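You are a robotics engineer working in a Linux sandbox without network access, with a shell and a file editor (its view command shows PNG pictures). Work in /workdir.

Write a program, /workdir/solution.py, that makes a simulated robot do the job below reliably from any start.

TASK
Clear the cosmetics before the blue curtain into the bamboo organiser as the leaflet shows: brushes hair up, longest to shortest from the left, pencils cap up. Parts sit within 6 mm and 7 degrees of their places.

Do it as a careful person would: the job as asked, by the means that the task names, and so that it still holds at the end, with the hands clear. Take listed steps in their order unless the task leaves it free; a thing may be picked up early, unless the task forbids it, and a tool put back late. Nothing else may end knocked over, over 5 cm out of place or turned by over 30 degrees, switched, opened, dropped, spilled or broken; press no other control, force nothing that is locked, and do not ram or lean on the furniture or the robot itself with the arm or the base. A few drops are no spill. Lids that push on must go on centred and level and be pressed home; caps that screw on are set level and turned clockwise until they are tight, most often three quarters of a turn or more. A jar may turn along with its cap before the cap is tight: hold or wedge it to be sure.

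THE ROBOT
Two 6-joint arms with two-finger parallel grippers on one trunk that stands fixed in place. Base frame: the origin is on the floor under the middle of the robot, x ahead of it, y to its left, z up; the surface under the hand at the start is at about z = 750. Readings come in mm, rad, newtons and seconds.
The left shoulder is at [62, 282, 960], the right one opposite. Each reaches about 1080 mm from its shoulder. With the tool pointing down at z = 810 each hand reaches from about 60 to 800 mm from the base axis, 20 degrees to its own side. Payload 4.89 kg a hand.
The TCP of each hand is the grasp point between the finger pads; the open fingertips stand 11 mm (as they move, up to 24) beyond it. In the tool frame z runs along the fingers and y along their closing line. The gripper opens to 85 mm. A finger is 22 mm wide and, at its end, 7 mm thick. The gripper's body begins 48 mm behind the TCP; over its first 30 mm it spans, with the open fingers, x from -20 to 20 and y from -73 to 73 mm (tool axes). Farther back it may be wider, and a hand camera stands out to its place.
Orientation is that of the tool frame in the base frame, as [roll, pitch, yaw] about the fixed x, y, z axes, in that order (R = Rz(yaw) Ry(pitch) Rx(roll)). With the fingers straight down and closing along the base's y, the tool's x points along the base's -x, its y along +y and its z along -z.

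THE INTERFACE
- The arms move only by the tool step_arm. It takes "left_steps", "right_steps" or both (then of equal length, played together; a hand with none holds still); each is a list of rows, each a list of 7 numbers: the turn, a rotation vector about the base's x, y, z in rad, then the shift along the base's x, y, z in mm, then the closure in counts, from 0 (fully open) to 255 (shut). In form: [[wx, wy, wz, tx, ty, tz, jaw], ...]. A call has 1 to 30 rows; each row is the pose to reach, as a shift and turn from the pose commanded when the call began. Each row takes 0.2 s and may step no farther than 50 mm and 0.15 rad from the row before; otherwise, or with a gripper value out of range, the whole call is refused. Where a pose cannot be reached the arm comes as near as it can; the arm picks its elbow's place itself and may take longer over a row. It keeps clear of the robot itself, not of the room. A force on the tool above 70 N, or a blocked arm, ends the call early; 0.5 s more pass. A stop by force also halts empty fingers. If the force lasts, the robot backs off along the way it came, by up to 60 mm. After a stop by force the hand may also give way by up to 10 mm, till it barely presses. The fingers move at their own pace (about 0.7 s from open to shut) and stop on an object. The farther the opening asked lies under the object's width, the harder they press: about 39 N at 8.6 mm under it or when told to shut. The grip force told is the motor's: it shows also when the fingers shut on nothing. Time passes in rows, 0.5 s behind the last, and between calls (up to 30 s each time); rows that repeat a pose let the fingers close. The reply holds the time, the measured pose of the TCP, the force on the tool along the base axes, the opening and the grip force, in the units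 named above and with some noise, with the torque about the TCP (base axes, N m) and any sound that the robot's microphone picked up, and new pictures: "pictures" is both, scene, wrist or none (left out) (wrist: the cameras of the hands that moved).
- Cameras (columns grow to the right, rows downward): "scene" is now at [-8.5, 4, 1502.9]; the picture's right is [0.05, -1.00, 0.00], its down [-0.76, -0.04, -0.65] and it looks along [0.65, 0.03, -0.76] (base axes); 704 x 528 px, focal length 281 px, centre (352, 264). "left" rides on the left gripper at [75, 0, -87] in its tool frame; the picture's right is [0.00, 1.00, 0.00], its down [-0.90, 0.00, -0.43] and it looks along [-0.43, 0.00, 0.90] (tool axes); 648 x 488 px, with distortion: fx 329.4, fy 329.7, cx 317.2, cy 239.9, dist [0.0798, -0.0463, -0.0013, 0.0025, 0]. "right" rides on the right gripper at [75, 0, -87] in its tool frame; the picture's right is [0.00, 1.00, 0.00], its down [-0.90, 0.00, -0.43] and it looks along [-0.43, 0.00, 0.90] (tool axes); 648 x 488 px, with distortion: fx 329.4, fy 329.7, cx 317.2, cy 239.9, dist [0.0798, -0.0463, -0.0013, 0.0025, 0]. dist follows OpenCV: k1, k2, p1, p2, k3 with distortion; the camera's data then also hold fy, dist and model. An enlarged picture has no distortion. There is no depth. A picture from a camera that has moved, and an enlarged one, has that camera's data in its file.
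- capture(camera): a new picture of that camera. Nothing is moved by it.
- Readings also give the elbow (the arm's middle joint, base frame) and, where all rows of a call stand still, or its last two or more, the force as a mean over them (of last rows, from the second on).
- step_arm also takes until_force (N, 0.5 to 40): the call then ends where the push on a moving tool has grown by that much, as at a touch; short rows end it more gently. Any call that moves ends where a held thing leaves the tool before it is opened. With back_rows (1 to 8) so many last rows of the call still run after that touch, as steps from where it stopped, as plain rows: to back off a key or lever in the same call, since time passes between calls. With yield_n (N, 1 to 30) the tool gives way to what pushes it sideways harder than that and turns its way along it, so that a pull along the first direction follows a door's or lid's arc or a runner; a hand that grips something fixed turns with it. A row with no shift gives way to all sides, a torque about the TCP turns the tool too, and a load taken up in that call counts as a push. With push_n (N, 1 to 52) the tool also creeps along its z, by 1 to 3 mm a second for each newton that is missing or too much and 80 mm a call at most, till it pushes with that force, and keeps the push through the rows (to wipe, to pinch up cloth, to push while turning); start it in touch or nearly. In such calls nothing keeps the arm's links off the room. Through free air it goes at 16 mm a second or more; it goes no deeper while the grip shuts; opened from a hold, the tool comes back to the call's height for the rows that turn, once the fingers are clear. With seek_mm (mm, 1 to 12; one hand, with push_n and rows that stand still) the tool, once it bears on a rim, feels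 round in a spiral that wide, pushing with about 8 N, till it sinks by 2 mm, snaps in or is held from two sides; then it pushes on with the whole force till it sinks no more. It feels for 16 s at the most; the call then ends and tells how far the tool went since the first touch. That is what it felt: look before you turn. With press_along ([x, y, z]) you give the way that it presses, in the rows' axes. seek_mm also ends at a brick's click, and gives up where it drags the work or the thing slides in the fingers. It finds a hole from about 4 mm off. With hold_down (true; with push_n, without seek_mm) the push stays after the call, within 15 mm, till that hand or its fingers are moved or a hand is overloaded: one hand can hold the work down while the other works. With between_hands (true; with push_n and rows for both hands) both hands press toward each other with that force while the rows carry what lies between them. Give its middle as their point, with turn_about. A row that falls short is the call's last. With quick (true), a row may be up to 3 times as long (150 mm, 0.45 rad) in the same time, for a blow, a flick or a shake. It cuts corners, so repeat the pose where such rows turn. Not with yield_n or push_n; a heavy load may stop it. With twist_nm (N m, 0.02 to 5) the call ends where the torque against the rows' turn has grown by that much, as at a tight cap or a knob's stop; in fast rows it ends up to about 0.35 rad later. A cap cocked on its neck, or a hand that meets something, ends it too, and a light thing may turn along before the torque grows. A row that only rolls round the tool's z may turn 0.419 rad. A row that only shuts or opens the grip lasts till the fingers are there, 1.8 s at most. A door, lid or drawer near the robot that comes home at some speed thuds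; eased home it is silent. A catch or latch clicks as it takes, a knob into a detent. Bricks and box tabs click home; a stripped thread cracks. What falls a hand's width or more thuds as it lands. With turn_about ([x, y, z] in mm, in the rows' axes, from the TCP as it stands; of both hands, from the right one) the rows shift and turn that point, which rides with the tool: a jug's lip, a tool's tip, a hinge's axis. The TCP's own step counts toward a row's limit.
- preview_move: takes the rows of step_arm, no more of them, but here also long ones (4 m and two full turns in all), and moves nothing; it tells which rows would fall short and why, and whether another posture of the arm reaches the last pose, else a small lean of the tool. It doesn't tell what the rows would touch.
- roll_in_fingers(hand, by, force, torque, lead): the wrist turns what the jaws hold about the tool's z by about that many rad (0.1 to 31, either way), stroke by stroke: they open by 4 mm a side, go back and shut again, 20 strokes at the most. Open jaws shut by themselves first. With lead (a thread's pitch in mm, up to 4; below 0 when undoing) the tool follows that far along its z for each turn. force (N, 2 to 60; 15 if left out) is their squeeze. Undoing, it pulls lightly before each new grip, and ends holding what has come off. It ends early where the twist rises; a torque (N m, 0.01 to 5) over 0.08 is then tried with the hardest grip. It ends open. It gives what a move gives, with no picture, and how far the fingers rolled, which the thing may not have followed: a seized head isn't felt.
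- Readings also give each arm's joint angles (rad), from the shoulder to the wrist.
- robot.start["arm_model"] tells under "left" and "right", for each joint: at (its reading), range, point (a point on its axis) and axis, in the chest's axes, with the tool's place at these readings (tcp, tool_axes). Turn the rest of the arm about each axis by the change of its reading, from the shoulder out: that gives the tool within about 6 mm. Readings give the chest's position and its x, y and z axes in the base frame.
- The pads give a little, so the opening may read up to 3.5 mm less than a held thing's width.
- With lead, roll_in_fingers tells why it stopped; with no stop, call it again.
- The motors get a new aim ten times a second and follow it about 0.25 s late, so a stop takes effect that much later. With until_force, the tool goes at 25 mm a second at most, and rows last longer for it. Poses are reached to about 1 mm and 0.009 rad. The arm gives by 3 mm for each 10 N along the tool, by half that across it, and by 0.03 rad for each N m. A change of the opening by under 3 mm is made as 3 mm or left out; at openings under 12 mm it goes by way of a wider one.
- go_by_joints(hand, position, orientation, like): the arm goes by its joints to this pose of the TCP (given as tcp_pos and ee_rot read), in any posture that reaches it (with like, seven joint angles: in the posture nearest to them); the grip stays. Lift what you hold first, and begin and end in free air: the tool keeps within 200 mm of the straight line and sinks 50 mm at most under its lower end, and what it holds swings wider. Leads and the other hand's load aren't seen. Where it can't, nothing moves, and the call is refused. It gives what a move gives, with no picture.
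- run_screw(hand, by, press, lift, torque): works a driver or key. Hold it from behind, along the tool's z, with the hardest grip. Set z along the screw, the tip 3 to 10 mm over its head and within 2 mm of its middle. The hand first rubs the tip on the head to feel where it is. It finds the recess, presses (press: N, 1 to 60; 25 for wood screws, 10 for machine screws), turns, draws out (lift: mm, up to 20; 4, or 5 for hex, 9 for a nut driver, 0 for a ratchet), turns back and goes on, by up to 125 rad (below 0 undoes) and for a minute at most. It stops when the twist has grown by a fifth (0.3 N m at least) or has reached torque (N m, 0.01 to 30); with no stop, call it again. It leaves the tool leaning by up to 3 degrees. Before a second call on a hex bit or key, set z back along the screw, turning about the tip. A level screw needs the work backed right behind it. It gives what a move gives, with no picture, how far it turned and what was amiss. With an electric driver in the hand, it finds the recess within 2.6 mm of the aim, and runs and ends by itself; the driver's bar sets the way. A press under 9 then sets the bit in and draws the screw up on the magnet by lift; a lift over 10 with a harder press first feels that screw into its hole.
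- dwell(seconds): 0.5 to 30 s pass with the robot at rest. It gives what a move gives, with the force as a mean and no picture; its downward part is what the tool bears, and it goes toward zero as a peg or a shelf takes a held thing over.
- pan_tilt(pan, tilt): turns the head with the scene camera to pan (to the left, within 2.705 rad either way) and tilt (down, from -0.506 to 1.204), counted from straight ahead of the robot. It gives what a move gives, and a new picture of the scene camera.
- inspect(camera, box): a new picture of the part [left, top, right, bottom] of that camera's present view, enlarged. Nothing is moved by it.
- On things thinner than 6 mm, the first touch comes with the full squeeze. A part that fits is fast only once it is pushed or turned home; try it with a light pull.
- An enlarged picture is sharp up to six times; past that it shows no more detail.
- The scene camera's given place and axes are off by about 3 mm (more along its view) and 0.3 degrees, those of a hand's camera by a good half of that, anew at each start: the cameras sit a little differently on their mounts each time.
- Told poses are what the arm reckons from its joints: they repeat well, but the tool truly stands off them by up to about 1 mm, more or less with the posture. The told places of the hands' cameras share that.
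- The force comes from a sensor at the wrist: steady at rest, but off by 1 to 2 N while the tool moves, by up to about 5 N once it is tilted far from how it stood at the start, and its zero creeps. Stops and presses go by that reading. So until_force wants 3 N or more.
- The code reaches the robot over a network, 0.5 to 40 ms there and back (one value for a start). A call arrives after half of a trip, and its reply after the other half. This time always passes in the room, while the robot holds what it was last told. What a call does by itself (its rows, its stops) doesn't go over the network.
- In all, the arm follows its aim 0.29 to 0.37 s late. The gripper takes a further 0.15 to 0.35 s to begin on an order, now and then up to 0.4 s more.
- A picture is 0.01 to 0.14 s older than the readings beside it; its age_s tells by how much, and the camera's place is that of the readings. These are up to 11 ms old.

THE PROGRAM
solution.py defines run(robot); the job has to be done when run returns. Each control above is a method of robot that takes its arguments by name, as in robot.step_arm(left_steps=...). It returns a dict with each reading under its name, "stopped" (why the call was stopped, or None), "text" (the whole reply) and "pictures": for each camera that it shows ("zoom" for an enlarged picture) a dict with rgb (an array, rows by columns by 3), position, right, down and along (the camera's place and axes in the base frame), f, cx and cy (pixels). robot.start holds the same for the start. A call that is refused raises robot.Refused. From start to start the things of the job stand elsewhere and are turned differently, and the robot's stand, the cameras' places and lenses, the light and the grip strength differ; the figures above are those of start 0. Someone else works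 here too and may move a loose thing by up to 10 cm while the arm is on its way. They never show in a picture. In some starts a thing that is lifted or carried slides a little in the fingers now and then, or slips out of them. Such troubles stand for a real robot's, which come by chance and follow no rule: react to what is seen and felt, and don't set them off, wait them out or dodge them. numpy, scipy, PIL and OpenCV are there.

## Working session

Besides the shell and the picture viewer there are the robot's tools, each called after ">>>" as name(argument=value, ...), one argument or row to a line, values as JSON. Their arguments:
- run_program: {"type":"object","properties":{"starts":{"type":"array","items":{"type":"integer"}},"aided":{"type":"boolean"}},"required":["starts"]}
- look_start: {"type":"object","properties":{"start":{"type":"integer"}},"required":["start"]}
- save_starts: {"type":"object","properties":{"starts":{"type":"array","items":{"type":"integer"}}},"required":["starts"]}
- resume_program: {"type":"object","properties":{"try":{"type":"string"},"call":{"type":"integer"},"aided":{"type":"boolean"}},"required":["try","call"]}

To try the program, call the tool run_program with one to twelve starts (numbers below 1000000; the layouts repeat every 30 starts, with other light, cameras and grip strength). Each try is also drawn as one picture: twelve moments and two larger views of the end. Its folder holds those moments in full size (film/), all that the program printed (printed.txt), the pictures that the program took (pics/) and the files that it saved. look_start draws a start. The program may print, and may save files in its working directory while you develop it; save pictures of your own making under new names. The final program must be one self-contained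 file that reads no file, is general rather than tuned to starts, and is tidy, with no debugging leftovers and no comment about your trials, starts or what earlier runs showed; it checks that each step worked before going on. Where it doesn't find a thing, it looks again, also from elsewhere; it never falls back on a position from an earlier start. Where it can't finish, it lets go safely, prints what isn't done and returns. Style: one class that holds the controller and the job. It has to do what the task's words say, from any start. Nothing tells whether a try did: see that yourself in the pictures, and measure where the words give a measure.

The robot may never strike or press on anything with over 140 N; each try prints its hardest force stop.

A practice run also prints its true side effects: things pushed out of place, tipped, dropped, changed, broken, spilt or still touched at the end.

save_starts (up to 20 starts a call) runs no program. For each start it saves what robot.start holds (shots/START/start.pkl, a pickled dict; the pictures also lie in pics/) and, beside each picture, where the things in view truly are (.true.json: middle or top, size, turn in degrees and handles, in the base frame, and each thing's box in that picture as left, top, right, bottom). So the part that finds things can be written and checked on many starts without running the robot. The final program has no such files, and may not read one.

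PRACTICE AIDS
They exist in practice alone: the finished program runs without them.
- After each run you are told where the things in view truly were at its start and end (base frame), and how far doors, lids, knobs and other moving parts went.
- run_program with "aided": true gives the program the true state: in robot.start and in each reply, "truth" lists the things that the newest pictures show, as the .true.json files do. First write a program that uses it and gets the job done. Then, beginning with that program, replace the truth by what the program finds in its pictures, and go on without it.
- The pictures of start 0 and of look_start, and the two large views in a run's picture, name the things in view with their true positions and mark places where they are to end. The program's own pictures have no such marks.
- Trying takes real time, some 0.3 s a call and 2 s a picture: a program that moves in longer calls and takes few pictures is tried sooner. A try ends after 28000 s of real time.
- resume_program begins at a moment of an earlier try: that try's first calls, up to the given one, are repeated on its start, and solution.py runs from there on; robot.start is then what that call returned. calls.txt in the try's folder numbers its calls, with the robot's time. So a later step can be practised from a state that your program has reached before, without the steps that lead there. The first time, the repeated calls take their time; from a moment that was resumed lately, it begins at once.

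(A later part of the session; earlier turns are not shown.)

```bash
cd /workdir; cat src/g_class.py src/i_move.py src/j_look.py; cat dev/x3.py
```

```text
# ---------------------------------------------------------------- the job

class Tidier:
    """Holds the controller, what is known of the table, and the steps of the job."""

    def __init__(self, robot):
        self.robot = robot
        self.readings = dict(robot.start)
        self.things = [Thing(name) for name in THINGS]
        self.gap = {'left': 85.0, 'right': 85.0}
        self.mount = {'left': np.zeros(6), 'right': np.zeros(6), 'scene': np.zeros(6)}
        self.home = None  # where the organiser was first found; the room is laid out from it
        self.site = None  # where the organiser is now
        self.site_known = False
        self.head = None  # the head camera's whole view
        self.failed = {'left': [], 'right': []}  # tool poses of grips that did not work
        self.leeway = 0  # how far a hand may reach into the folds of the blue curtain
        self.doubtful = True  # whether something has left the place where it was known

    def loose(self):
        return [thing for thing in self.things if thing.pose is not None and not thing.stowed]

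    def missing(self):
        return [thing for thing in self.things if thing.pose is None and thing.held is None]

    def move_site(self, site):
        """Notes a new place of the organiser, and with it of what stands in it."""
        for thing in self.things:
            if thing.stowed:
                thing.pose = site @ np.linalg.inv(self.site) @ thing.pose
        self.site = site

    def in_hole(self, thing):
        return thing.pose is not None and near(thing.pose, self.seat(thing), 10, np.pi)

    def lose(self, thing):
        thing.pose, thing.held, thing.stowed, thing.measured = None, None, False, False
        self.doubtful = True

    def reject(self, thing):
        """Gives up a place at which a close look does not show the thing."""
        thing.decoys += [] if thing.measured else [middle(thing)]
        self.lose(thing)

    # ------------------------------------------------------------ moving

    def tool(self, side):
        """The measured pose of a hand."""
        matrix = pose(self.readings[side + '_tcp_pos'])
        matrix[:3, :3] = Rotation.from_euler('xyz', self.readings[side + '_ee_rot']).as_matrix()
        return matrix

    def width(self, side):
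        """The measured opening of a hand."""
        return self.readings[side + '_grip_width']

    def play(self, side, tools, gaps=None, **options):
        """Sends the hand through these poses. Returns whether nothing stopped it."""
        gaps = np.broadcast_to(self.gap[side] if gaps is None else gaps, len(tools))
        counts = np.interp(gaps, (0, 5.5, 12, 18.8, 34.8, 52, 68.8, 85),
                           (255, 238, 220, 199, 150, 100, 50, 0))
        for first in range(0, len(tools), 23):  # so few rows turn by less than half a turn
            now, part = self.tool(side), slice(first, first + 23)
            if not near(now, tools[first], 49, 0.148):
                return False
            turns = Rotation.from_matrix(tools[part, :3, :3] @ now[:3, :3].T).as_rotvec()
            rows = np.column_stack([turns, tools[part, :3, 3] - now[:3, 3], counts[part]])
            self.readings.update(self.robot.step_arm(**{side + '_steps': rows.tolist()}, **options))
            self.gap[side] = float(gaps[part][-1])
            if self.readings['stopped']:
                self.doubtful |= 'until_force' not in options
                self.failed[side] += [tools[-1]] * 2 * ('blocked' in self.readings['stopped'])
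                return False
        return True

    def glide(self, side, *goals, step=40.0, gap=None, **options):
        """Moves straight through nearby poses. Returns whether the last one was reached."""
        states = [to_state(self.tool(side))]
        for goal in goals:
            states.append(to_state(goal))
            states[-1][3] = states[-2][3] + wrap(states[-1][3] - states[-2][3])
        return self.play(side, trace(states, step, 0.12), gap, **options) and self.is_at(side, goals[-1])

    def is_at(self, side, goal):
        return near(self.tool(side), goal, 5, 0.05)

    def set_gap(self, side, gap):
        self.play(side, self.tool(side)[None], gap)

    def feel_down(self, side, goal, step, force=3.0):
        """Creeps toward a pose. Returns whether something was touched on the way."""
        return not self.glide(side, goal, step=step, until_force=force)

    def fly(self, side, goal, load=None, gap=None):
        """Goes to a pose by a clear route, with a thing in the hand or without."""
        gaps = self.width(side), gap or self.width(side)
        chain = self.route(side, self.tool(side), goal, gaps, load)
        if chain is None:
            return False
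        pace = (42, 0.125) if load is None else (30, 0.11) if load.lies else (15, 0.08)
        up = trace(chain[:3], *pace)
        narrowing = up[-1:] if gaps[1] < gaps[0] - 4 else up[:0]
        on = np.concatenate([narrowing, trace(chain[2:-1], *pace), trace(chain[-2:], min(pace[0], 30), 0.11), [goal]])
        gaps = [self.gap[side]] * len(up) + [gap or self.gap[side]] * len(on)
        return self.play(side, np.concatenate([up, on]), gaps) and self.is_at(side, goal)

    def park(self, *sides):
        """Takes hands out of the head camera's view and the other arm's way."""
        goals = {side: tool_pose(PARKED[side], 0) for side in sides}
        return all([self.is_at(side, goal) or self.fly(side, goal) for side, goal in goals.items()])

    def travel(self, side, goal, load=None, gap=None):
        """Goes to a pose once the other hand is out of the way."""
        return self.park(OTHER[side]) and self.fly(side, goal, load, gap)

    # ------------------------------------------------------------ looking

    def view(self, camera):
        """What a camera sees now."""
        picture = self.robot.capture(camera=camera)['pictures'][camera]
        return self.prepared(camera, picture)

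    def prepared(self, camera, picture):
        view = remounted(make_view(picture), self.mount[camera])
        if camera in SIDES:
            hide_hand(view, self.tool(camera), self.width(camera))
        return view

    def zoom(self, camera, view, points, most=4.0):
        """The part of a camera's present view that shows these points, enlarged."""
        pixels, size = project(view, points), np.array(view.free.shape[::-1])
        low, high = np.clip([pixels.min(0), pixels.max(0)], 0, size)
        half = size / 2 * np.clip(1.05 * np.max((high - low) / size), 1 / most, 0.98)
        centre = np.clip((low + high) / 2, half, size - half)
        box = [int(edge) for edge in (*(centre - half), *(centre + half))]
        return self.prepared(camera, self.robot.inspect(camera=camera, box=box)['pictures']['zoom'])

    def head_mosaic(self, points):
        """The head's view of these points, put together from enlarged tiles of equal exposure."""
        whole = self.robot.capture(camera='scene')['pictures']['scene']['rgb']
        pixels, size, tile = project(self.head, points), np.array(whole.shape[1::-1]), (128, 96)
        low, high = np.clip([pixels.min(0), pixels.max(0)], 0, size)
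        counts = np.ceil((high - low) / tile - 0.1).astype(int).clip(1)
        first = np.clip((low + high - counts * tile) / 2, 0, size - counts * tile).astype(int)
        pictures = []
        for j, i in np.ndindex(*counts[::-1]):
            left, top = (first + np.multiply(tile, (i, j))).tolist()
            box = [left, top, left + tile[0], top + tile[1]]
            picture = self.robot.inspect(camera='scene', box=box)['pictures']['zoom']
            gain = whole[top:box[3], left:box[2]].mean((0, 1)) / picture['rgb'].mean((0, 1))
            pictures.append({**picture, 'rgb': picture['rgb'] * gain})
        rows = np.reshape([one['rgb'] for one in pictures], (*counts[::-1], *whole.shape))
        return self.prepared('scene', {**pictures[0], 'rgb': np.vstack([np.hstack(row) for row in rows])})

    def masked(self, view, subject=None, organiser=True):
        """A copy of a view in which what may hide the subject is marked."""
        view = SimpleNamespace(**vars(view) | dict(free=view.free.copy()))
        farthest = np.inf
        if subject and (self.in_hole(subject) or view.axes[2, 2] > -0.5):  # seen from the side
            farthest = np.linalg.norm((subject.pose[:3, 3] - view.eye)[:2])
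        elif organiser:
            hide_organiser(view, self.site)
        for thing in self.things:
            if (thing.pose is not None and thing is not subject
                    and np.linalg.norm((thing.pose[:3, 3] - view.eye)[:2]) < farthest):
                hide_thing(view, thing, thing.pose)
        return view

    def find_organiser(self):
        """Finds the organiser with the head camera, turning the head if need be."""
        for pan, tilt in (0.0, 0.8), (0.4, 0.8), (0.0, 0.6), (-0.4, 0.8):
            self.head = self.prepared('scene', self.robot.pan_tilt(pan=pan, tilt=tilt)['pictures']['scene'])
            site = find_bamboo(self.head)
            if site is not None:
                close = self.zoom('scene', self.head, organiser_corners(site), 6.0)
                self.move_site(fit_organiser([close], site, (9, 9, 0, 0.04), 0, (12, 8, 6, 4, 3, 2))[0])
                return True
        return False

    def calibrate(self, side, stands, site_spread):
        """Looks at the organiser from several stands and fits it and the hand camera's mount."""
        views = []
        for place, yaw, tilt in stands:
            if self.travel(side, tool_pose(carry(self.site, place), yaw, tilt)):
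                close = self.zoom(side, self.view(side), organiser_corners(self.site))
                views.append(self.masked(close, organiser=False))
        if len(views) < 2:
            return False
        reaches = (10, 7, 5, 4, 3, 2, 1.5) if max(site_spread) > 1 else (5, 4, 3, 2, 1.5)
        site, mount, support = fit_organiser(views, self.site, site_spread, 1.7, reaches)
        if support < 0.4:
            return False
        self.move_site(site)
        self.mount[side] += mount
        return True

    def measure_organiser(self):
        """Measures the organiser, and by it how the three cameras sit on their mounts."""
        for _ in range(3):
            self.park('right', 'left')
            if not self.find_organiser():
                return False
            if self.home is None:
                self.home = pose(self.site[:3, 3] * (1, 1, 0))
            if self.calibrate('left', LEFT_STANDS, (5, 5, 0.4, 0.03)):
                break
        else:
            return False
        if np.linalg.norm(self.site[:2, 3] - self.home[:2, 3]) < 18:
            self.home = pose(self.site[:3, 3] * (1, 1, 0))
        self.park('left')
        close = self.masked(self.zoom('scene', self.head, organiser_corners(self.site), 6.0), organiser=False)
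        self.mount['scene'] += fit_organiser([close], self.site, (0,) * 4, 3.0, (12, 8, 6, 4, 3, 2))[1]
        self.calibrate('right', RIGHT_STANDS, (0.3, 0.3, 0.3, 0.001))
        self.site_known = self.doubtful = True
        return True

    def table_grid(self):
        """Points 2 mm apart on the table before the curtain."""
        x, y = np.meshgrid(np.arange(-128, 212, 2), np.arange(-850, -138, 2), indexing='ij')
        return np.dstack([x, y, 0 * x + TABLE]) + self.home[:3, 3]

    def search(self, *views):
        """Looks in these views for the things whose places are not known."""
        grid = self.table_grid()
        for names in SEARCH_ORDER:
            group = [thing for thing in self.missing() if thing.name in names]
            for thing, at, _ in identify(map(self.masked, views), group, grid) if group else ():
                thing.pose = at

    def scan(self, views):
        """Looks for missing jars and bottles by their outlines alone, the plainest first."""
        while views:
            finds = [(*scan_table([self.masked(view) for view in views], thing, self.table_grid()), thing)
                     for thing in self.missing() if not thing.lies]
            evidence, at, thing = max(finds, key=lambda find: find[0], default=(0, None, None))
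            if evidence < 0.18:
                return
            thing.pose = at

    def drop_absent(self, view, things):
        """Gives up the places of things that a view should show and does not."""
        for thing in things:
            at, score, share = fit_resting(self.masked(view, thing), thing, thing.pose, 3, False)
            if share > 0.6 and score < PRESENT:
                self.lose(thing)

    def look_down(self, point, attempt=0):
        """Takes a hand to where its camera looks down on a point. Returns which hand, or None."""
        solids, stands = self.obstacles(), []
        for side, short in itertools.product(SIDES, (15, 60, 105, 150)):
            way = unit((point - shoulder(side)) * (1, 1, 0))
            stand = tool_pose(point * (1, 1, 0) - short * way + CRUISE * UP, np.arctan2(way[1], way[0]) / 2)
            if clearance(side, stand, 85, solids)[0] > 10:
                stands.append((side, stand))
        for side, stand in stands[attempt % max(len(stands), 1):]:
            if self.travel(side, stand, gap=85):
                return side
        return None

    def is_own_ferrule(self, view, thing, at):
        """Tells a black brush from its like by the ferrule, and hands the place to the right one."""
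        width = ferrule_width(view, thing, at)
        if not width:
            return False
        owner = min((other for other in self.things if other.ferrule),
                    key=lambda other: abs(np.log(2 * other.parts[-2][2] / width)))
        if owner is not thing and not (owner.measured or owner.stowed):
            centre = carry(at, (0, 0, thing.ferrule - owner.ferrule + owner.length / 2))
            owner.pose = resting_pose(owner, *centre[:2], heading(thing, at))
            self.lose(thing)
        return owner is thing

    def measure(self, side, view, thing):
        """Measures a resting thing that a hand's camera shows. Returns whether that worked."""
        open_view, at = self.masked(view, thing), thing.pose
        for _ in range(4):
            start, (at, score, share) = at, fit_resting(open_view, thing, at, 8, not thing.measured)
            if np.linalg.norm(middle(thing, at) - middle(thing, start)) < 7:
                break
        taken = any(overlap(thing, at, other, other.pose)
                    for other in self.loose() if other.measured and not thing.measured)
        if taken or share > 0.35 and score < PRESENT:
            self.reject(thing)
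        if taken or share < 0.2 or score < PRESENT:
            return False
        close = self.masked(self.zoom(side, view, surroundings(thing, at)), thing)
        at, score, _ = max((fit_resting(close, thing, at, span, False) for span in (1.5, 7)),
                           key=lambda fit: fit[1])
        if score < PRESENT + 0.05:
            return False
        if thing.ferrule and not thing.measured and not self.is_own_ferrule(close, thing, at):
            return False
        if thing.measured:
            turned = at if np.linalg.norm(middle(thing, at) - middle(thing)) < 8 else None
        else:
            turned = turned_right(close, thing, at)
        thing.measured = turned is not None
        thing.pose = turned if thing.measured else at
        return thing.measured

    def examine(self, thing):
        """Measures a thing from above, and with it those close by that are not measured yet."""
        for attempt in range(4):
            if thing.measured or thing.pose is None:
                return
            centre = middle(thing)
            side = self.look_down(centre, 2 * attempt + attempt // 2)
            if side:
                view = self.view(side)
                for other in [thing] + [other for other in self.loose() if other is not thing]:
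                    if (other.pose is not None and not other.measured
                            and np.linalg.norm((middle(other) - centre)[:2]) < 115):
                        self.measure(side, view, other)
        if thing.pose is not None and thing.lies and not thing.measured:
            self.reject(thing)

    def examine_all(self):
        for thing in sorted(self.loose(), key=lambda thing: -middle(thing)[1]):
            self.examine(thing)

    def stands_in_hole(self, thing, view):
        """Whether a view shows the thing in its hole; None if it shows too little of it."""
        known, stowed = thing.pose, thing.stowed
        thing.pose, thing.stowed = self.seat(thing), True
        if known is not None:
            thing.pose[:3, :3] = known[:3, :3]
        at, score, share = fit_leaning(self.masked(view, thing), thing, thing.pose)
        if share > 0.2 and score > PRESENT:
            thing.pose = at
            return True
        thing.pose, thing.stowed = known, stowed
        return False if share > 0.2 else None

    def check_holes(self, things):
        """Looks at these things' holes from several stands; a thing is lost if none shows it there."""
        absent = set()
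        for place, yaw, tilt in CHECK_STANDS:
            if things and self.travel('left', tool_pose(carry(self.site, place), yaw, tilt), gap=85):
                view = self.view('left')
                verdicts = {thing: self.stands_in_hole(thing, view) for thing in things}
                absent |= {thing for thing in things if verdicts[thing] is False}
                things = [thing for thing in things if not verdicts[thing]]
        for thing in absent.intersection(things):
            self.lose(thing)

    def survey(self, attempt):
        """Checks the whole table with the head camera; the hands look for what that misses."""
        self.park('right', 'left')
        view = self.head_mosaic(carry(self.home, TABLE_SPAN))
        self.drop_absent(view, self.loose())
        self.search(view)
        self.examine_all()
        if self.missing():
            sides = (self.look_down(carry(self.home, station), 2 * attempt) for station in STATIONS)
            views = [self.view(side) for side in sides if side]
            self.scan(views)
            self.search(*views)
            self.examine_all()
        self.doubtful = False

    def locate(self, thing):
        """Makes sure of what lies on the table. Returns whether this thing's place is known."""
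        for attempt in range(4):
            if self.doubtful or thing.pose is None:
                self.survey(attempt)
            self.examine(thing)
            if thing.pose is not None:
                return True
        return False


# ================= debugging harness
import pickle, time, traceback
np.set_printoptions(suppress=True, precision=1, linewidth=170)
class Spy:
    def __init__(s, robot): s.r=robot; s.n=0; s.start=robot.start; s.Refused=robot.Refused; s.truth=robot.start.get('truth'); s.t=0
    def __getattr__(s, k):
        f=getattr(s.r,k)
        def g(**a):
            out=f(**a); s.n+=1; s.t=out.get('t',s.t)
            if out.get('truth') is not None and out.get('pictures'): s.truth=out['truth']
            if out.get('stopped') or 'sound' in out.get('text','').lower() or 'heard' in out.get('text','').lower():
                side='left' if 'left_steps' in a else 'right'
                snd=[l for l in out.get('text','').split('\n') if 'sound' in l.lower() or 'heard' in l.lower()]
                log('   stop', str(out.get('stopped'))[:70], snd, np.array(out.get(side+'_tcp_pos',0)), np.array(out.get(side+'_contact_force',0)), out.get(side+'_grip_width'))
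            odd=[k for k in out if 'reach' in k or 'short' in k]
            if odd or 'reach' in out.get('text','') or 'short' in out.get('text',''): log('   REACH',[(k,out[k]) for k in odd],[l[:160] for l in out.get('text','').split('\n') if 'reach' in l or 'short' in l])
            return out
        return g
KEEP=None
LOG=open('log.txt','w'); REC=[]; G={}; NOTE=[]
def log(*a): print(f"{G['spy'].n:4d} {G['spy'].t:6.1f}",*a,file=LOG,flush=True)
def state(j): return dict(site=j.site,home=j.home,mount={k:v.copy() for k,v in j.mount.items()},things={t.name:(t.pose,t.held,t.stowed,t.measured) for t in j.things},
    readings={k:v for k,v in j.readings.items() if k not in('pictures','text','arm_model','truth')},truth=G['spy'].truth,n=G['spy'].n)
def true_of(t):
    T=G['spy'].truth
    T=T.get('things') if isinstance(T,dict) else T
    for x in T or []:
        if x['name']==t.name: return x
def vs_truth(t,at):
    x=true_of(t)
    return '' if not x else f"true-est {np.array(x['centre'])-middle(t,at)} tilt {x['tilt']} yaw {x['yaw']}"
def watch(name):
    f=globals()[name]
    def g(view,thing,*a):
        out=f(view,thing,*a)
        if not G.get('quiet'):
            start=a[0]@thing.held if name=='fit_held' else a[0]
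            d=(np.linalg.inv(start)@out[0]); d=carry(d,(0,0,thing.length/2))-(0,0,thing.length/2)
            REC.append(dict(kind=name,pic=view.pic,name=thing.name,args=a,out=out,held=thing.held))
            if name!='fit_resting' or a[1]!=3 or out[1]<.45 and out[2]>.6: log('  ',name,thing.name,a[1:] if name=='fit_resting' else '','d',d,f'score {out[1]:.2f} share {out[2]:.2f}',vs_truth(thing,out[0]))
        return out
    globals()[name]=g
for _n in ('fit_resting','fit_leaning'): watch(_n)
_fo=fit_organiser
def fit_organiser(views,site,*a):
    out=_fo(views,site,*a); log('   organiser',(out[0]-site)[:3,3],f'yaw {1e3*(out[0][1,0]-site[1,0]):.1f} sup {out[2]:.2f}',out[0][:3,3]); return out
for _n in ('cap_evidence','nozzle_turn','ferrule_width'):
    def _w(f,n):
        def g(view,thing,at):
            o=f(view,thing,at); log('  ',n,thing.name,o and round(float(o),3)); REC.append(dict(kind=n,pic=view.pic,name=thing.name,args=(at,),out=o)); return o
        return g
    globals()[_n]=_w(globals()[_n],_n)
class Debug(Tidier):
    def prepared(s,camera,picture):
        v=super().prepared(camera,picture); v.pic=G['spy'].n; REC.append(dict(kind='pic',camera=camera,**state(s))); return v
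    def search(s,*v):
        G['quiet']=True; m=s.missing(); super().search(*v); G['quiet']=False
        log('search',len(v),'found',[t.name for t in m if t.pose is not None] if len(m)<16 else '..','missing',[t.name for t in s.missing()])
    def scan(s,v):
        m=s.missing(); super().scan(v); log('scan found',[t.name for t in m if t.pose is not None])
    def lose(s,t):
        log('LOSE',t.name); NOTE.append(f'lose {t.name}@{G["spy"].n}'); super().lose(t)
    def route(s,side,a,b,*r):
        o=super().route(side,a,b,*r)
        if o is None: log('NOROUTE',side,to_state(a),to_state(b)); NOTE.append(f'noroute@{G["spy"].n}'); REC.append(dict(kind='noroute',side=side,a=a,b=b,**state(s)))
        return o
    def low_route(s,side,ends,gap,load):
        o=super().low_route(side,ends,gap,load)
        if o is None: log('   no lane',load.name)
        return o
    def is_at(s,side,goal):
        o=super().is_at(side,goal); e=np.linalg.norm((goal-s.tool(side))[:3,3])
        if not o and e<60: log('   not at',side,(s.tool(side)-goal)[:3,3],to_state(goal)*[1,1,1,57,57,57])
        return o
    def next_move(s,t):
        t0=time.process_time(); REC.append(dict(kind='plan',name=t.name,**state(s))); m=super().next_move(t)
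        log('PLAN',t.name,'->',m and (m[0].name,m[1].side,'room %.1f gap %.0f'%(m[1].room,m[1].gap),to_state(m[1].tool)*[1,1,1,57,57,57],None if m[2] is None else middle(m[0],m[2])),'%.1fs'%(time.process_time()-t0))
        if not m: NOTE.append('noplan '+t.name)
        return m
    def feel_down(s,side,goal,*a):
        o=super().feel_down(side,goal,*a); log('   feel',a,o,'left to go',(s.tool(side)-goal)[:3,3],'F',np.array(s.readings[side+'_contact_force'])); return o
def _wrap(n):
    def g(s,*a):
        o=getattr(Tidier,n)(s,*a); nm=a[0].name if a and isinstance(a[0],Thing) else ''
        log(n.upper(),nm,o,'w',s.readings['left_grip_width'],s.readings['right_grip_width'])
        if o is False: NOTE.append(f'{n} {nm} failed@{G["spy"].n}')
        return o
    setattr(Debug,n,g)
for _n in ('lift_out','grasp','insert','put_aside','lay_down','withdraw','survey','measure_organiser','check_holes'): _wrap(_n)
_wd=Debug.withdraw
def _withdraw(s,t):
    _wd(s,t)
    if t.lean and t.stowed:
        x=true_of(t) or dict(centre=[0,0],tilt=-1); h=carry(s.site,(*t.hole[:2],0))[:2]
        log('LEAN',t.name,'est %.1f'%np.degrees(np.arccos(t.pose[2,2])),np.degrees(t.pose[:2,2]),'c',middle(t)[:2]-h,'true',x['tilt'],np.array(x['centre'][:2])-h)
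Debug.withdraw=_withdraw
def _lg(s,side,t,gap):
    Tidier.let_go(s,side,t,gap); d=np.linalg.inv(s.seat(t))@t.pose
    if s.in_hole(t): log('   RELEASE',t.name,'foot',d[:3,3],'lean',np.degrees(d[:2,2])); REC.append(dict(kind='release',name=t.name,pose=t.pose,site=s.site,tool=s.tool(side),n=G['spy'].n))
Debug.let_go=_lg
def run(robot):
    G['spy']=Spy(robot); j=Debug(G['spy'])
    try: j.work()
    except Exception: traceback.print_exc(); log(traceback.format_exc())
    REC.append(dict(kind='end',**state(j))); pickle.dump(REC,open('rec.pkl','wb')); print(f"t {G['spy'].t:.0f} calls {G['spy'].n}",'; '.join(NOTE[:25]))
```

```bash
cd /workdir; cat src/cb_organiser.py src/d_body.py src/e_plan.py src/h_planner.py
```

```text
# ---------------------------------------------------------------- seeing the organiser

def find_bamboo(view):
    """The organiser's rough pose, from where its colour fills its shape, or None."""
    red, green, blue = cv2.split(view.log)
    wood = ((red - blue > 0.42) & (green - blue > 0.25) & (red > green) & (red > 4.3))
    wood = cv2.GaussianBlur(wood.astype(np.float32), (0, 0), 1)
    inside = np.array([(x, y, top) for low, high, top in TIERS
                       for x in np.linspace(low[0] + 5, high[0] - 5, 3)
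                       for y in np.linspace(low[1] + 5, high[1] - 5, 7)])
    around = np.array([(x, y, z) for x, z in ((-110, TABLE), (114, 816)) for y in range(-160, 161, 20)]
                      + [(x, y, TABLE + 20 * (y > 0)) for x in range(-90, 1, 10) for y in (-182, 182)])
    best, spans = np.array([600.0, 300.0, 0.0]), np.array([300, 400, 0.3])
    for counts in (41, 55, 5), (13, 13, 13), (9, 9, 9):
        trials = best + np.array(list(itertools.product(*map(np.linspace, -spans, spans, counts))))
        poses = flat_poses(trials)
        scores = (sample(wood, project(view, carry(poses, inside))).mean(1)
                  - 0.7 * sample(wood, project(view, carry(poses, around))).mean(1))
        best, spans = trials[scores.argmax()], spans * 2.6 / (np.array(counts) - 1)
    return poses[scores.argmax()] if scores.max() > 0.35 else None


def organiser_edges(eye):
    """Points on the organiser's edges for an eye in its frame, and the way to the lighter side."""
    angles = np.linspace(0, 2 * np.pi, 24, endpoint=False)
    outward = np.column_stack([np.cos(angles), np.sin(angles), 0 * angles])
    holes = [spec['hole'] for spec in THINGS.values() if spec['hole'][2] > TIERS[0][2]]
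    points = [(x, y, rim - 1) + radius * outward for x, y, rim, radius in holes]
    ways = [outward] * len(holes)
    for (low, high, top), axis, sign in itertools.product(TIERS, (0, 1), (-1, 1)):
        edge = (low if sign < 0 else high)[axis]
        if sign * edge == (100, 170)[axis]:
            line = np.linspace((*low, top), (*high, top), int(high[1 - axis] - low[1 - axis]) // 6)[1:-1]
            line[:, axis] = edge
            if sign * (eye[axis] - edge) > 0:
                line[:, 2] = TABLE
            points.append(line)
            ways.append(np.tile(-sign * np.eye(3)[axis], (len(line), 1)))
    return np.concatenate(points), np.concatenate(ways)


def match_edges(view, site, reach):
    """Pairs the organiser's edge points with the steps to light that lie within reach of them."""
    points, ways = organiser_edges(carry(np.linalg.inv(site), view.eye))
    offsets = np.linspace(-reach, reach, 61)
    lines = carry(site, points[:, None] + offsets[:, None] * ways[:, None])
    pixels = project(view, lines)
    run = pixels[:, -1] - pixels[:, 0]
    reds = np.exp(sample(view.log[..., 0], pixels) / 2)
    slopes = np.gradient(reds, offsets, axis=1) / reds.mean(1, keepdims=True)
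    slopes /= np.maximum(np.linalg.norm(run, axis=1) / reach / 2, 0.5)[:, None]
    peaks, rows = slopes.argmax(1), np.arange(len(points))
    shown = (sample(view.free, pixels) > 0.99).all(1)
    found = shown & (slopes[rows, peaks] > 0.035) & (peaks > 0) & (peaks < 60)
    tangents = np.cross(UP, ways)
    along = unit(project(view, carry(site, points + tangents)) - project(view, carry(site, points)))
    across = along[:, ::-1] * (1, -1) * (np.linalg.norm(lines[:, 30] - view.eye, axis=1) / view.fx)[:, None]
    return SimpleNamespace(points=points[found], pixels=pixels[rows, peaks][found],
                           across=across[found], shown=shown.sum())


def fit_organiser(views, site, site_spread, mount_spread, reaches):
    """Fits the organiser's pose and the camera's mount; the spreads tell how far each may be off.

    Returns both, and the least share of the edges in any view that the fit explains.
    """
    spreads = np.r_[site_spread, np.multiply(mount_spread, (1, 1, 1.6, 0.002, 0.002, 0.002)),
                    np.full(3 * len(views), 0.25 * (len(views) > 1))]

    def state(x):
        change = x * spreads
        cameras = [remounted(view, change[4:10] + np.r_[stray, 0, 0, 0])
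                   for view, stray in zip(views, change[10:].reshape(-1, 3))]
        return site @ pose(change[:3], change[3] * UP), change[4:10], cameras

    def misses(x):
        at, _, cameras = state(x)
        return [((project(camera, carry(at, match.points)) - match.pixels) * match.across).sum(1)
                for camera, match in zip(cameras, matches)]

    def residuals(x):
        miss = np.concatenate(misses(x))
        return np.r_[1.5 * miss / (1 + (miss / 0.3) ** 2) ** 0.3, x]

    x = np.zeros(len(spreads))
    for reach in reaches:
        at, _, cameras = state(x)
        matches = [match_edges(camera, at, reach) for camera in cameras]
        x = least_squares(residuals, x, max_nfev=12).x
    support = min(((np.abs(miss) < 0.7).sum() + 0.3 * max(30 - match.shown, 0)) / max(match.shown, 30)
                  for miss, match in zip(misses(x), matches))
    return *state(x)[:2], support


def organiser_corners(site):
    return carry(site, [(x, y, top) for low, high, top in TIERS for x, y in itertools.product(*zip(low, high))])


# ---------------------------------------------------------------- the robot's body and the room

def fingertip(gap):
    """How far the fingertips stand beyond the TCP."""
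    return np.interp(gap, (20, 35, 50, 70, 85), (24.2, 23.3, 21.0, 16.3, 10.8))


def fill(low, high, radius):
    """Balls (x, y, z, radius) that stand in for a box."""
    rows = []
    for a, b in zip(low, high):
        inset = min(0.85 * radius, (b - a) / 2)
        rows.append(np.linspace(a + inset, b - inset, int((b - a - 2 * inset) / radius / 1.5 + 1.9)))
    return np.array([(*centre, radius) for centre in itertools.product(*rows)])


def hand_balls(gap):
    """The gripper at this opening, in the tool frame."""
    g, tip = gap / 2, fingertip(gap)
    finger = np.concatenate([
        fill((-11, g, tip - 6), (11, g + 7, tip), 2.6),
        fill((-11, g, tip - 37), (11, g + 13, tip - 5), 5),
        fill((-14, g, tip - 58), (14, g + 30, tip - 37), 9),
        fill((-20, 8, -85), (20, g / 3 + 45, tip - 54), 12),
        fill((-14, 35, -100), (14, g / 8 + 66, -50), 13)])
    return np.concatenate([
        finger, finger * (1, -1, 1, 1), fill((-20, -20, -85), (20, 20, -48), 13),
        [(0, 0, z, 39) for z in (-112, -135, -160)], fill((62, -18, -114), (99, 18, -80), 10),
        fill((35, -15, -140), (80, 15, -105), 14), fill((-55, -18, -118), (-34, 18, -81), 10)])


def hand_solids(tool, gap):
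    """The room that the fingers and the gripper's body take up."""
    return [solid(tool, (-14, -gap / 2 - 14, -20), (14, gap / 2 + 14, 25)),
            solid(tool, (-20, -75, -90), (20, 75, -25)), solid(tool, (-55, -45, -300), (99, 45, -80))]


def shoulder(side):
    return np.array([60.0, 420.0 if side == 'left' else -420.0, 960.0])


def arm_balls(side, tools):
    """The wrist and forearm for each tool pose, and whether the arm reaches it with ease."""
    sign, root = 1 if side == 'left' else -1, shoulder(side)
    x, z = tools[:, :3, 0], tools[:, :3, 2]
    wrist = tools[:, :3, 3] - 242 * z
    flat = wrist[:, :2] - root[:2]
    far = np.maximum(np.linalg.norm(flat, axis=1), 128)
    azimuth = np.arctan2(flat[:, 1], flat[:, 0]) + sign * np.arcsin(127 / far)
    out = np.column_stack([np.cos(azimuth), np.sin(azimuth), 0 * azimuth])
    across = np.cross(UP, out)
    link = unit(np.cross(z, across))
    knee = wrist - 100 * link
    ahead, high = ((knee - root) * out).sum(1), knee[:, 2] - root[2]
    span = np.hypot(ahead, high)
    bend = np.arccos(np.clip((span ** 2 + 425 ** 2 - 392 ** 2) / (850 * span), -1, 1))
    lift = (np.arctan2(high, ahead) + bend)[:, None]
    elbow = root + 425 * (np.cos(lift) * out + np.sin(lift) * UP)
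    fore = root + ahead[:, None] * out + high[:, None] * UP
    swing = sign * (z * across).sum(1)
    easy = ((ahead > 195) & (span < 805) & (sign * azimuth > -1.08) & (swing > -0.93) & (swing < 0.8)
            & ((x * link).sum(1) < np.cos(0.3)))
    centres = [wrist + 60 * z, wrist + 25 * z, wrist - 18 * z, wrist - 50 * link, knee - 18 * link,
               knee + 60 * sign * across]
    centres += [fore + share * (elbow - fore) for share in np.arange(0, 1, 0.12)]
    radii = [48] * 5 + [56, 76, 62] + [52] * 7
    return np.dstack([np.stack(centres, 1), np.tile(radii, (len(tools), 1))]), easy


def thing_balls(thing):
    """A thing's shape in its own frame."""
    balls, low = [], 0.0
    for part in thing.parts:
        high, radius = part[0], max(part[1:3])
        size = min(radius, 9.0, (high - low) / 2)
        ring = section(thing, radius)[::4 if radius > 15 else 6] / radius if radius > size else np.zeros((1, 2))
        for s in np.linspace(low + size, high - size, int((high - low) / size / 1.5) + 1):
            here = max(radius_at(thing, s), 1.0)
            balls += [(*(point * (here - min(size, here))), s, min(size, here)) for point in ring]
        low = high
    if thing.nozzle:
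        balls += [(x, 0, thing.nozzle[1], 5) for x in np.arange(thing.nozzle[0] - 3, 10, -7)]
    return np.array(balls)


def solid(at, low, high, corner=0.0, margin=0.0):
    """A box in a frame, its upright edges rounded, that is to be kept clear by a margin."""
    half = np.subtract(high, low) / 2
    centre = at @ pose(np.add(high, low) / 2)
    return SimpleNamespace(centre=centre[:3, 3], axes=centre[:3, :3], half=half, corner=corner,
                           margin=margin, reach=np.abs(centre[:3, :3]) @ half + margin)


def thing_solids(thing, at, margin=1.0):
    solids, low = [], 0.0
    for part in thing.parts:
        high, r_low, r_high = part[:3]
        cuts = np.linspace(0, 1, 2 + (int(abs(r_high - r_low) / 1.3) if thing.lies else 0))
        for a, b in zip(cuts, cuts[1:]):
            r = max(r_low + (r_high - r_low) * a, r_low + (r_high - r_low) * b)
            corner = 2.5 if thing.square and r_low == thing.parts[0][1] else r
            solids.append(solid(at, (-r, -r, low + (high - low) * a), (r, r, low + (high - low) * b),
                                corner, margin))
        low = high
    if thing.nozzle:
        reach, high = thing.nozzle
        solids.append(solid(at, (0, -4, high - 7), (reach, 4, high + 5), 0, margin))
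    return solids


def organiser_solids(at):
    return [solid(at, (*low, TABLE), (*high, top), 0, 1.5) for low, high, top in TIERS]


def room_solids(at, leeway):
    """Table, curtains, shelf and the leaflet's stand, around where the organiser was found."""
    easel = at @ pose((-62, 0, TABLE), (0, 0.523, 0))
    return [solid(at, (-400, -1200, 500), (600, 800, TABLE)),
            solid(at, (215 + leeway, -1200, 500), (600, 800, 2000)),
            solid(at, (197 + leeway, -305, 500), (600, -235, 2000)),
            solid(at, (107, -100, 500), (283, 76, 2000), 88),
            solid(at, (140, 40, 500), (600, 800, 2000), 0, 4),
            solid(at, (105, -1200, 500), (600, -874, 2000), 0, 4),
            solid(easel, (0, 180, -50), (200, 600, 305), 0, 4)]


def slack(balls, solids, enough=20.0):
    """For each set of balls, its least distance from the solids beyond their margins."""
    flat = balls.reshape(-1, 4)
    least = np.full(len(flat), enough)
    low = (flat[:, :3] - flat[:, 3:]).T.copy() - enough
    high = (flat[:, :3] + flat[:, 3:]).T.copy() + enough
    box_low, box_high = low.min(1), high.max(1)
    for s in solids:
        s_low, s_high = s.centre - s.reach, s.centre + s.reach
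        if (s_high < box_low).any() or (s_low > box_high).any():
            continue
        near = np.flatnonzero((low[2] < s_high[2]) & (high[0] > s_low[0]) & (low[0] < s_high[0])
                              & (high[1] > s_low[1]) & (low[1] < s_high[1]))
        local = np.abs((flat[near, :3] - s.centre) @ s.axes) - s.half
        plan = local[:, :2] + s.corner
        side = np.hypot(*np.maximum(plan, 0).T) + np.minimum(plan.max(1), 0) - s.corner
        distance = (np.hypot(np.maximum(side, 0), np.maximum(local[:, 2], 0))
                    + np.minimum(np.maximum(side, local[:, 2]), 0))
        least[near] = np.minimum(least[near], distance - flat[near, 3] - s.margin)
    return least.reshape(balls.shape[:2]).min(1)


def placed_balls(poses, balls):
    centres = carry(poses, balls[:, :3])
    return np.dstack([centres, np.broadcast_to(balls[:, 3], centres.shape[:2])])


def clearance(side, tools, gap, solids, load=None, lifts=(0,), enough=20.0):
    """The slack of hand, load and arm at each tool pose and these heights above it."""
    tools = np.reshape(tools, (-1, 4, 4))
    poses = np.concatenate([shifted(tools, lift * UP) for lift in lifts])
    arm, easy = arm_balls(side, poses)
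    easy = easy.reshape(len(lifts), -1).all(0)
    result = np.full(len(tools), -99.0)
    if easy.any():
        keep = np.tile(easy, len(lifts))
        hand = hand_balls(gap) if load is None else np.concatenate([hand_balls(gap), load])
        balls = np.concatenate([placed_balls(poses[keep], hand), arm[keep]], 1)
        result[easy] = slack(balls, solids, enough).reshape(len(lifts), -1).min(0)
    return result


def to_state(tool):
    """A tool pose as x, y, z, yaw, tilt and roll; near the tool's usual poses these are smooth."""
    angles = Rotation.from_matrix(tool[:3, :3] * (-1, 1, -1)).as_euler('ZYX')
    return np.r_[tool[:3, 3], angles * (1, -1, 1)]


def to_tools(states):
    tools = np.tile(np.eye(4), (len(states), 1, 1))
    tools[:, :3, :3] = Rotation.from_euler('ZYX', states[:, 3:] * (1, -1, 1)).as_matrix() * (-1, 1, -1)
    tools[:, :3, 3] = states[:, :3]
    return tools


def overhead(side, state, height):
    """A state at another height, drawn in toward the shoulder as far as the arm needs."""
    states = np.tile(state, (8, 1))
    states[:, :2] += 20 * np.arange(8)[:, None] * unit(shoulder(side)[:2] - state[:2])
    states[:, 2] = height
    return states[arm_balls(side, to_tools(states))[1].argmax()]


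def crossings(side, ends, tilts):
    """Yields chains of states between two ends: straight, drawn back, and eased to these tilts."""
    tilts = [np.pi] + [tilt for tilt in tilts if tilt < max(abs(end[4]) for end in ends)]
    for tilt, back, share in itertools.product(tilts, (0, 35, 75), (0.5, 0, 1)):
        eased = np.array(ends)
        eased[:, :2] += back * unit(OPEN_AIR - eased[:, :2])
        eased[:, 4] = eased[:, 4].clip(-tilt, tilt)
        first, last = (overhead(side, state, state[2]) for state in eased)
        via = np.r_[(first + last)[:3] / 2 - (back, 0, 0), (first + share * (last - first))[3:]]
        yield [ends[0], first, via, last, ends[1]]


def safest_way(ends, lifts, power, risk_of):
    """The chain of states along which the risk adds up least, between two ends lifted so far.

    Places on a lattice are searched. Height and turn change with this power of the way gone.
    """
    low, high = np.sort(ends[:, :2], 0) + [[-100], [100]]
< truncated lines 308-335 >
...-------------------------------------------------------- grips

Move = namedtuple('Move', 'thing grip spot room merit')  # without a spot, it goes to the hole


def girth(thing):
    """The width between the pads where the thing is held."""
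    return 2 * max(max(part[1:3]) for part in thing.parts[:-1 if 'brush' in thing.name else None])


def opening(thing, tight=False):
    spare = (6.5 if tight else 10.0) if girth(thing) < 20 else (9.0 if tight else 14.0)
    return float(np.clip(girth(thing) + spare, 13.0, 85.0))


def look_height(thing):
    """How far above its grip the hand stands for the last look at a thing."""
    return 100 if thing.tall else 70


def carry_height(thing):
    """How high a thing is carried: low, but a jar so that it would fall clear of the fingers."""
    return 20 if thing.lies or thing.length > 100 else 36


def drawn_back(thing, tools):
    """The tool poses at which the fingers are clear of a thing that they have let go of."""
    return tools @ pose((0, 0, -35 - (girth(thing) / 2 if thing.length > 70 else 15)))


def grip_options(thing, at, to_stand):
    """Tool poses that hold a resting thing, and a cost for each.

    A lying thing that is to be stood up is taken with the fingers slanting toward its foot, so
    that they still slant downward once it is upright.
    """
    tools, costs = [], []
    low, high = thing.grip
    if thing.lies:
        way = heading(thing, at)
        if to_stand:
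            best = low + 4
            choices = itertools.product(np.arange(low, high + 1, 4), [way],
                                        [(tilt, 0) for tilt in (-0.5, -0.36, -0.66, -0.83, -1.0)])
        else:
            best = 0.54 * thing.length
            span = (6, thing.length - 6) if thing.seam else (0.26 * thing.length, high + 6)
            leans = [(tilt, 0) for tilt in (0, -0.15, 0.15, -0.3, 0.3)]
            if thing.rest[0] > 4:
                leans += itertools.product((0, -0.15, 0.15), (-0.12, 0.12))
            choices = itertools.product(np.linspace(*span, 13), (way, way + np.pi), leans)
        for s, yaw, (tilt, roll) in choices:
            point = carry(at, (0, 0, s))
            corner = 11 * abs(np.sin(tilt)) + 15 * abs(roll)  # of the fingertips, under their middle
            depth = min(16, (point[2] - TABLE - 0.7 - corner) / np.cos(tilt))
            tools.append(tool_pose(point, yaw, tilt) @ pose(turn=(roll, 0, 0))
                         @ pose((0, 0, depth - fingertip(girth(thing)))))
            costs.append(0.06 * abs(s - best) + 5 * abs(tilt + 0.5 * to_stand) + 20 * abs(roll))
    else:
        way = heading(thing, at) if thing.square else 0.0
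        yaws = way + np.arange(0, 2 * np.pi, np.pi / (2 if thing.square else 18))
        tilts = (1.05, 1.25) if thing.tall else (0, 0.25, 0.5, 0.75, -0.25, 0.95, -0.5)
        for s, yaw, tilt in itertools.product((low, high), yaws, tilts):
            tools.append(tool_pose(carry(at, (0, 0, s)), yaw, tilt) @ pose((0, 0, -6 * thing.tall)))
            costs.append(0.05 * (s - low) + 3 * abs(tilt - tilts[0]) + 0.6 * abs(wrap(yaw)))
    return np.array(tools), np.array(costs)

    # ------------------------------------------------------------ planning

    def obstacles(self, *but):
        if self.home is None:
            return []
        solids = room_solids(self.home, self.leeway) + organiser_solids(self.site)
        for thing in self.things:
            if thing.pose is not None and thing not in but:
                solids += thing_solids(thing, thing.pose, 2.0 if thing.stowed else 1.0)
        return solids

    def seat(self, thing):
        """The thing's pose in its hole."""
        return self.site @ pose((*thing.hole[:2], FLOOR)) @ pose(*thing.slant)

    def grips(self, side, thing, at, to_stand, solids):
        """The grips that this hand can reach freely, best first."""
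        tools, costs = grip_options(thing, at, to_stand)
        failures = sum(near(tools, tool, 30, 0.35) for tool in self.failed[side])
        costs += np.where(failures < 2, 2.0 * failures, np.inf)
        own = [] if thing.lies else thing_solids(thing, at, -1.0)
        found = []
        for tight in (False, True):
            gap = opening(thing, tight)
            room = clearance(side, tools, gap, solids[1:], lifts=(0, 9, 25, 50, look_height(thing)), enough=8.0)
            room[clearance(side, tools, gap, solids[:1] + own, lifts=(1, 25, 50, 75), enough=1.0) < 0] = -99
            found += [SimpleNamespace(side=side, to_stand=to_stand, index=k, tool=tools[k], gap=gap,
                                      room=room[k], merit=min(room[k], 6) - costs[k] - 2.5 * tight)
                      for k in np.flatnonzero((room >= 0) & np.isfinite(costs))]
            if found and max(grip.room for grip in found) > 3:
                break
        return sorted(found, key=lambda grip: -grip.merit)

    def seating(self, thing, held, solids):
        """The best tool pose that has the held thing in its hole, and the slack there."""
        count = thing.turns or 36
        tools = np.array([self.seat(thing) @ spin(2 * np.pi * k / count) @ np.linalg.inv(held)
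                          for k in range(count)])
        room = clearance('left', tools, opening(thing, True), solids,
                         lifts=(0, thing.depth / 2, thing.depth + 12), enough=8.0)
        room[~arm_balls('left', drawn_back(thing, tools))[1]] = -99
        yaws = np.arctan2(-tools[:, 0, 1], tools[:, 1, 1])
        best = np.argmax(np.minimum(room, 6) - 1.5 * np.abs(yaws) - 50 * (room < 0))
        return tools[best], room[best]

    def plan_stow(self, thing, at, solids):
        """The left hand's best move that takes a thing resting at a pose straight to its hole."""
        best = None
        for grip in self.grips('left', thing, at, True, solids):
            if best and grip.merit <= best.merit:
                break
            room = self.seating(thing, np.linalg.inv(grip.tool) @ at, solids)[1]
            merit = grip.merit + 0.7 * (min(room, 5) - 5) - 6 * (min(grip.room, room) < SNUG)
            if room >= 0 and (not best or merit > best.merit):
                best = Move(thing, grip, None, min(grip.room, room), merit)
        return best

    def free_spots(self, thing, at, solids):
        """Poses on the clear front of the table for a thing taken up at a pose, best first."""
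        yaws = np.arange(0, 2 * np.pi, np.pi / 6)
        grid = np.array(list(itertools.product(range(-90, 91, 20), range(-620, -219, 25), yaws)))
        places = carry(self.home, grid * (1, 1, 0))
        turned = {yaw: resting_pose(thing, 0, 0, yaw) for yaw in yaws}
        spots = np.array([shifted(turned[yaw], place) for place, yaw in zip(places, grid[:, 2])])
        balls = placed_balls(spots, thing_balls(thing)[::1 if thing.lies else 3])
        edge = (balls[..., 0] - balls[..., 3]).min(1) - self.home[0, 3] - EDGE
        room = np.minimum(slack(balls, solids[1:], 35.0), edge - 8)
        costs = np.hypot(grid[:, 0] + 20, grid[:, 1] + 330) / 8 - room
        costs += 3 * np.abs(wrap(grid[:, 2] - heading(thing, at)))
        return [spots[k] for k in np.argsort(costs, kind='stable') if room[k] > 8]

    def obstacles_then(self, thing):
        """The obstacles as they will be when it is this thing's turn."""
        earlier = [other for other in self.things[:self.things.index(thing)] if not other.stowed]
        return self.obstacles(thing, *earlier) + [
            part for other in earlier for part in thing_solids(other, self.seat(other), 2.0)]

    def ferry_grips(self, thing, solids):
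        """The grips of both hands for carrying a thing as it rests, best first."""
        grips = [grip for side in SIDES for grip in self.grips(side, thing, thing.pose, False, solids)]
        return sorted(grips, key=lambda grip: (grip.room < SNUG, -grip.merit - 2 * (grip.side == 'left')))

    def plan_ferry(self, thing, spared=()):
        """A move to a spot, clear of the spared room, from where the left hand can stow the thing."""
        solids, later, onward, best = self.obstacles(thing), self.obstacles_then(thing), {}, None
        grips = self.ferry_grips(thing, solids)
        spots = self.free_spots(thing, thing.pose, solids + list(spared)) if grips else []
        for grip in grips[:40] if spots else []:
            puts = np.array(spots) @ np.linalg.inv(thing.pose) @ grip.tool
            for k in self.open_spots(grip, puts, solids):
                key = np.round(spots[k] if thing.lies or thing.turns else spots[k][:, 3], 2).tobytes()
                if key not in onward and len(onward) < 150:
                    onward[key] = self.plan_stow(thing, spots[k], later)
                then = onward.get(key)
                if then and (not best or then.merit + grip.merit > best.merit):
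                    best = Move(thing, grip, spots[k], min(grip.room, then.room), then.merit + grip.merit)
                if then and then.merit > GOOD_GRIP:
                    return best
        return best

    @staticmethod
    def open_spots(grip, puts, solids):
        """Yields the indices of the tool poses at which this grip can let go."""
        for first in range(0, len(puts), 100):
            room = clearance(grip.side, puts[first:first + 100], grip.gap, solids[1:],
                             lifts=(0, 25, 60), enough=8.0)
            yield from first + np.flatnonzero(room > 5)

    def easy_grip(self, thing, solids):
        return next((grip for grip in self.ferry_grips(thing, solids) if grip.room >= SNUG), None)

    def blockers(self, thing):
        """Yields the least groups of neighbours that keep the hand off a thing, each with a grip."""
        shape = placed_balls(thing.pose[None], thing_balls(thing))
        others = sorted((other for other in self.loose() if other is not thing),
                        key=lambda other: slack(shape, thing_solids(other, other.pose), 150.0)[0])
        enough = []
        for count in range(1, 5):
            for group in itertools.combinations(others[:5], count):
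                if not any(smaller <= set(group) for smaller in enough):
                    grip = self.easy_grip(thing, self.obstacles(thing, *group))
                    if grip:
                        enough.append(set(group))
                        yield group, grip

    def plan_clearing(self, thing, spared=(), depth=2):
        """The next move that gets a thing to a free spot: it, or first what is in its way."""
        if depth and not self.easy_grip(thing, self.obstacles(thing)):
            for group, grip in self.blockers(thing):
                room = [*spared, *hand_solids(grip.tool, grip.gap)]
                for deeper, other in itertools.product(range(depth), group):
                    aside = self.plan_clearing(other, room, deeper)
                    if aside and aside.grip.room >= SNUG:
                        return aside
        return self.plan_ferry(thing, spared)

    def next_move(self, thing):
        """What to lift next so that this thing gets stowed, or None."""
        direct = self.plan_stow(thing, thing.pose, self.obstacles(thing))
        if not direct or direct.room < SNUG:
            move = self.plan_clearing(thing)
            if not direct or move and (move.thing is not thing or move.room > direct.room + 1):
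                return move
        fixed = self.obstacles(*self.loose())
        filled = fixed + thing_solids(thing, self.seat(thing), 2.0)
        for other in self.loose():  # none may be shut in once this thing stands in its hole
            if (other is not thing and np.linalg.norm(middle(other) - self.seat(thing)[:3, 3]) < 250
                    and not self.easy_grip(other, filled) and self.ferry_grips(other, fixed)):
                return self.plan_clearing(other) or direct
        return direct

    def low_route(self, side, ends, gap, load):
        """A clear chain of states on which a load keeps low and above the bare table, or None."""
        solids, balls = self.obstacles(load), placed_balls(load.held[None], thing_balls(load))[0]

        def risk(tools):
            shadow = placed_balls(tools, balls[::3])
            risks = 1 + 10 * ((self.home[0, 3] + EDGE + 60 - shadow[..., 0].mean(1)) / 60).clip(0)
            for height in 12, 48:  # of what it would fall on
                shadow[..., 2] = TABLE + height
                risks += 3 * (1 - slack(shadow, solids[1:], 15.0).clip(0) / 15)
            return risks + 50 * np.exp(-clearance(side, tools, gap, solids, balls).clip(-20) / 4)

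        lowest, lifts = ends + np.outer((carry_height(load), 15), np.eye(6)[2]), np.arange(0, 150, 10)
        rooms = [clearance(side, [shifted(tool, lift * UP) for lift in lifts], gap, solids, balls)
                 for tool in to_tools(lowest)]
        for power in 2, 1.4, 1, 3:
            way = safest_way(lowest, lifts[np.argmax(np.array(rooms) > 5, 1)], power, risk)
            if clearance(side, trace(way, 10, 0.05), gap, solids, balls).min() > 3:
                return [ends[0], *way, ends[1]]
        return None

    def high_route(self, side, ends, gaps, load):
        """A clear chain of states that leads back if need be, up, across and down, or None."""
        level, spare = (ends[0][2] + carry_height(load), 15) if load else (CRUISE, 0)
        solids, balls = self.obstacles(load), load and placed_balls(load.held[None], thing_balls(load))[0]
        best = 0.0, None

        def room(states, gap, step=15):
            return clearance(side, trace(states, step, 0.07), gap, solids, balls, enough=12.0).min()

        for back in (0,) if load else (0, 30, 60):
            start = ends[0] - back * np.r_[to_tools(ends)[0, :3, 2], 0, 0, 0]
            for rise in (0, 25, 55, 90, 140, 200) + (-40, -80) * (load is None):
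                overs = [overhead(side, end, max(end[2] + spare, level + rise)) for end in (start, ends[1])]
                legs = [ends[0], start, overs[0]], [ends[1], overs[1]]
                if all(room(leg, gap, 10) >= min(room(leg[:1], gap), 2) - 3 for leg, gap in zip(legs, gaps)):
                    for across in crossings(side, overs, (0.85, 0.4) if load is None else (0.85,)):
                        least = room(across, gaps[1])
                        if least > best[0]:
                            best = least, [ends[0], start, *across, ends[1]]
                        if least >= 10:
                            return best[1]
            if best[1]:
                break
        return best[1]

    def route(self, side, start, goal, gaps, load=None):
        """A clear chain of states between two poses; gaps holds the fingers' opening at both."""
        ends = np.array([to_state(start), to_state(goal)])
        outward = np.arctan2(*(ends[:, :2] - shoulder(side)[:2]).T[::-1])
        ends[:, 3] = outward + wrap(ends[:, 3] - outward)
        return (load and self.low_route(side, ends, gaps[0], load)) or self.high_route(side, ends, gaps, load)
```

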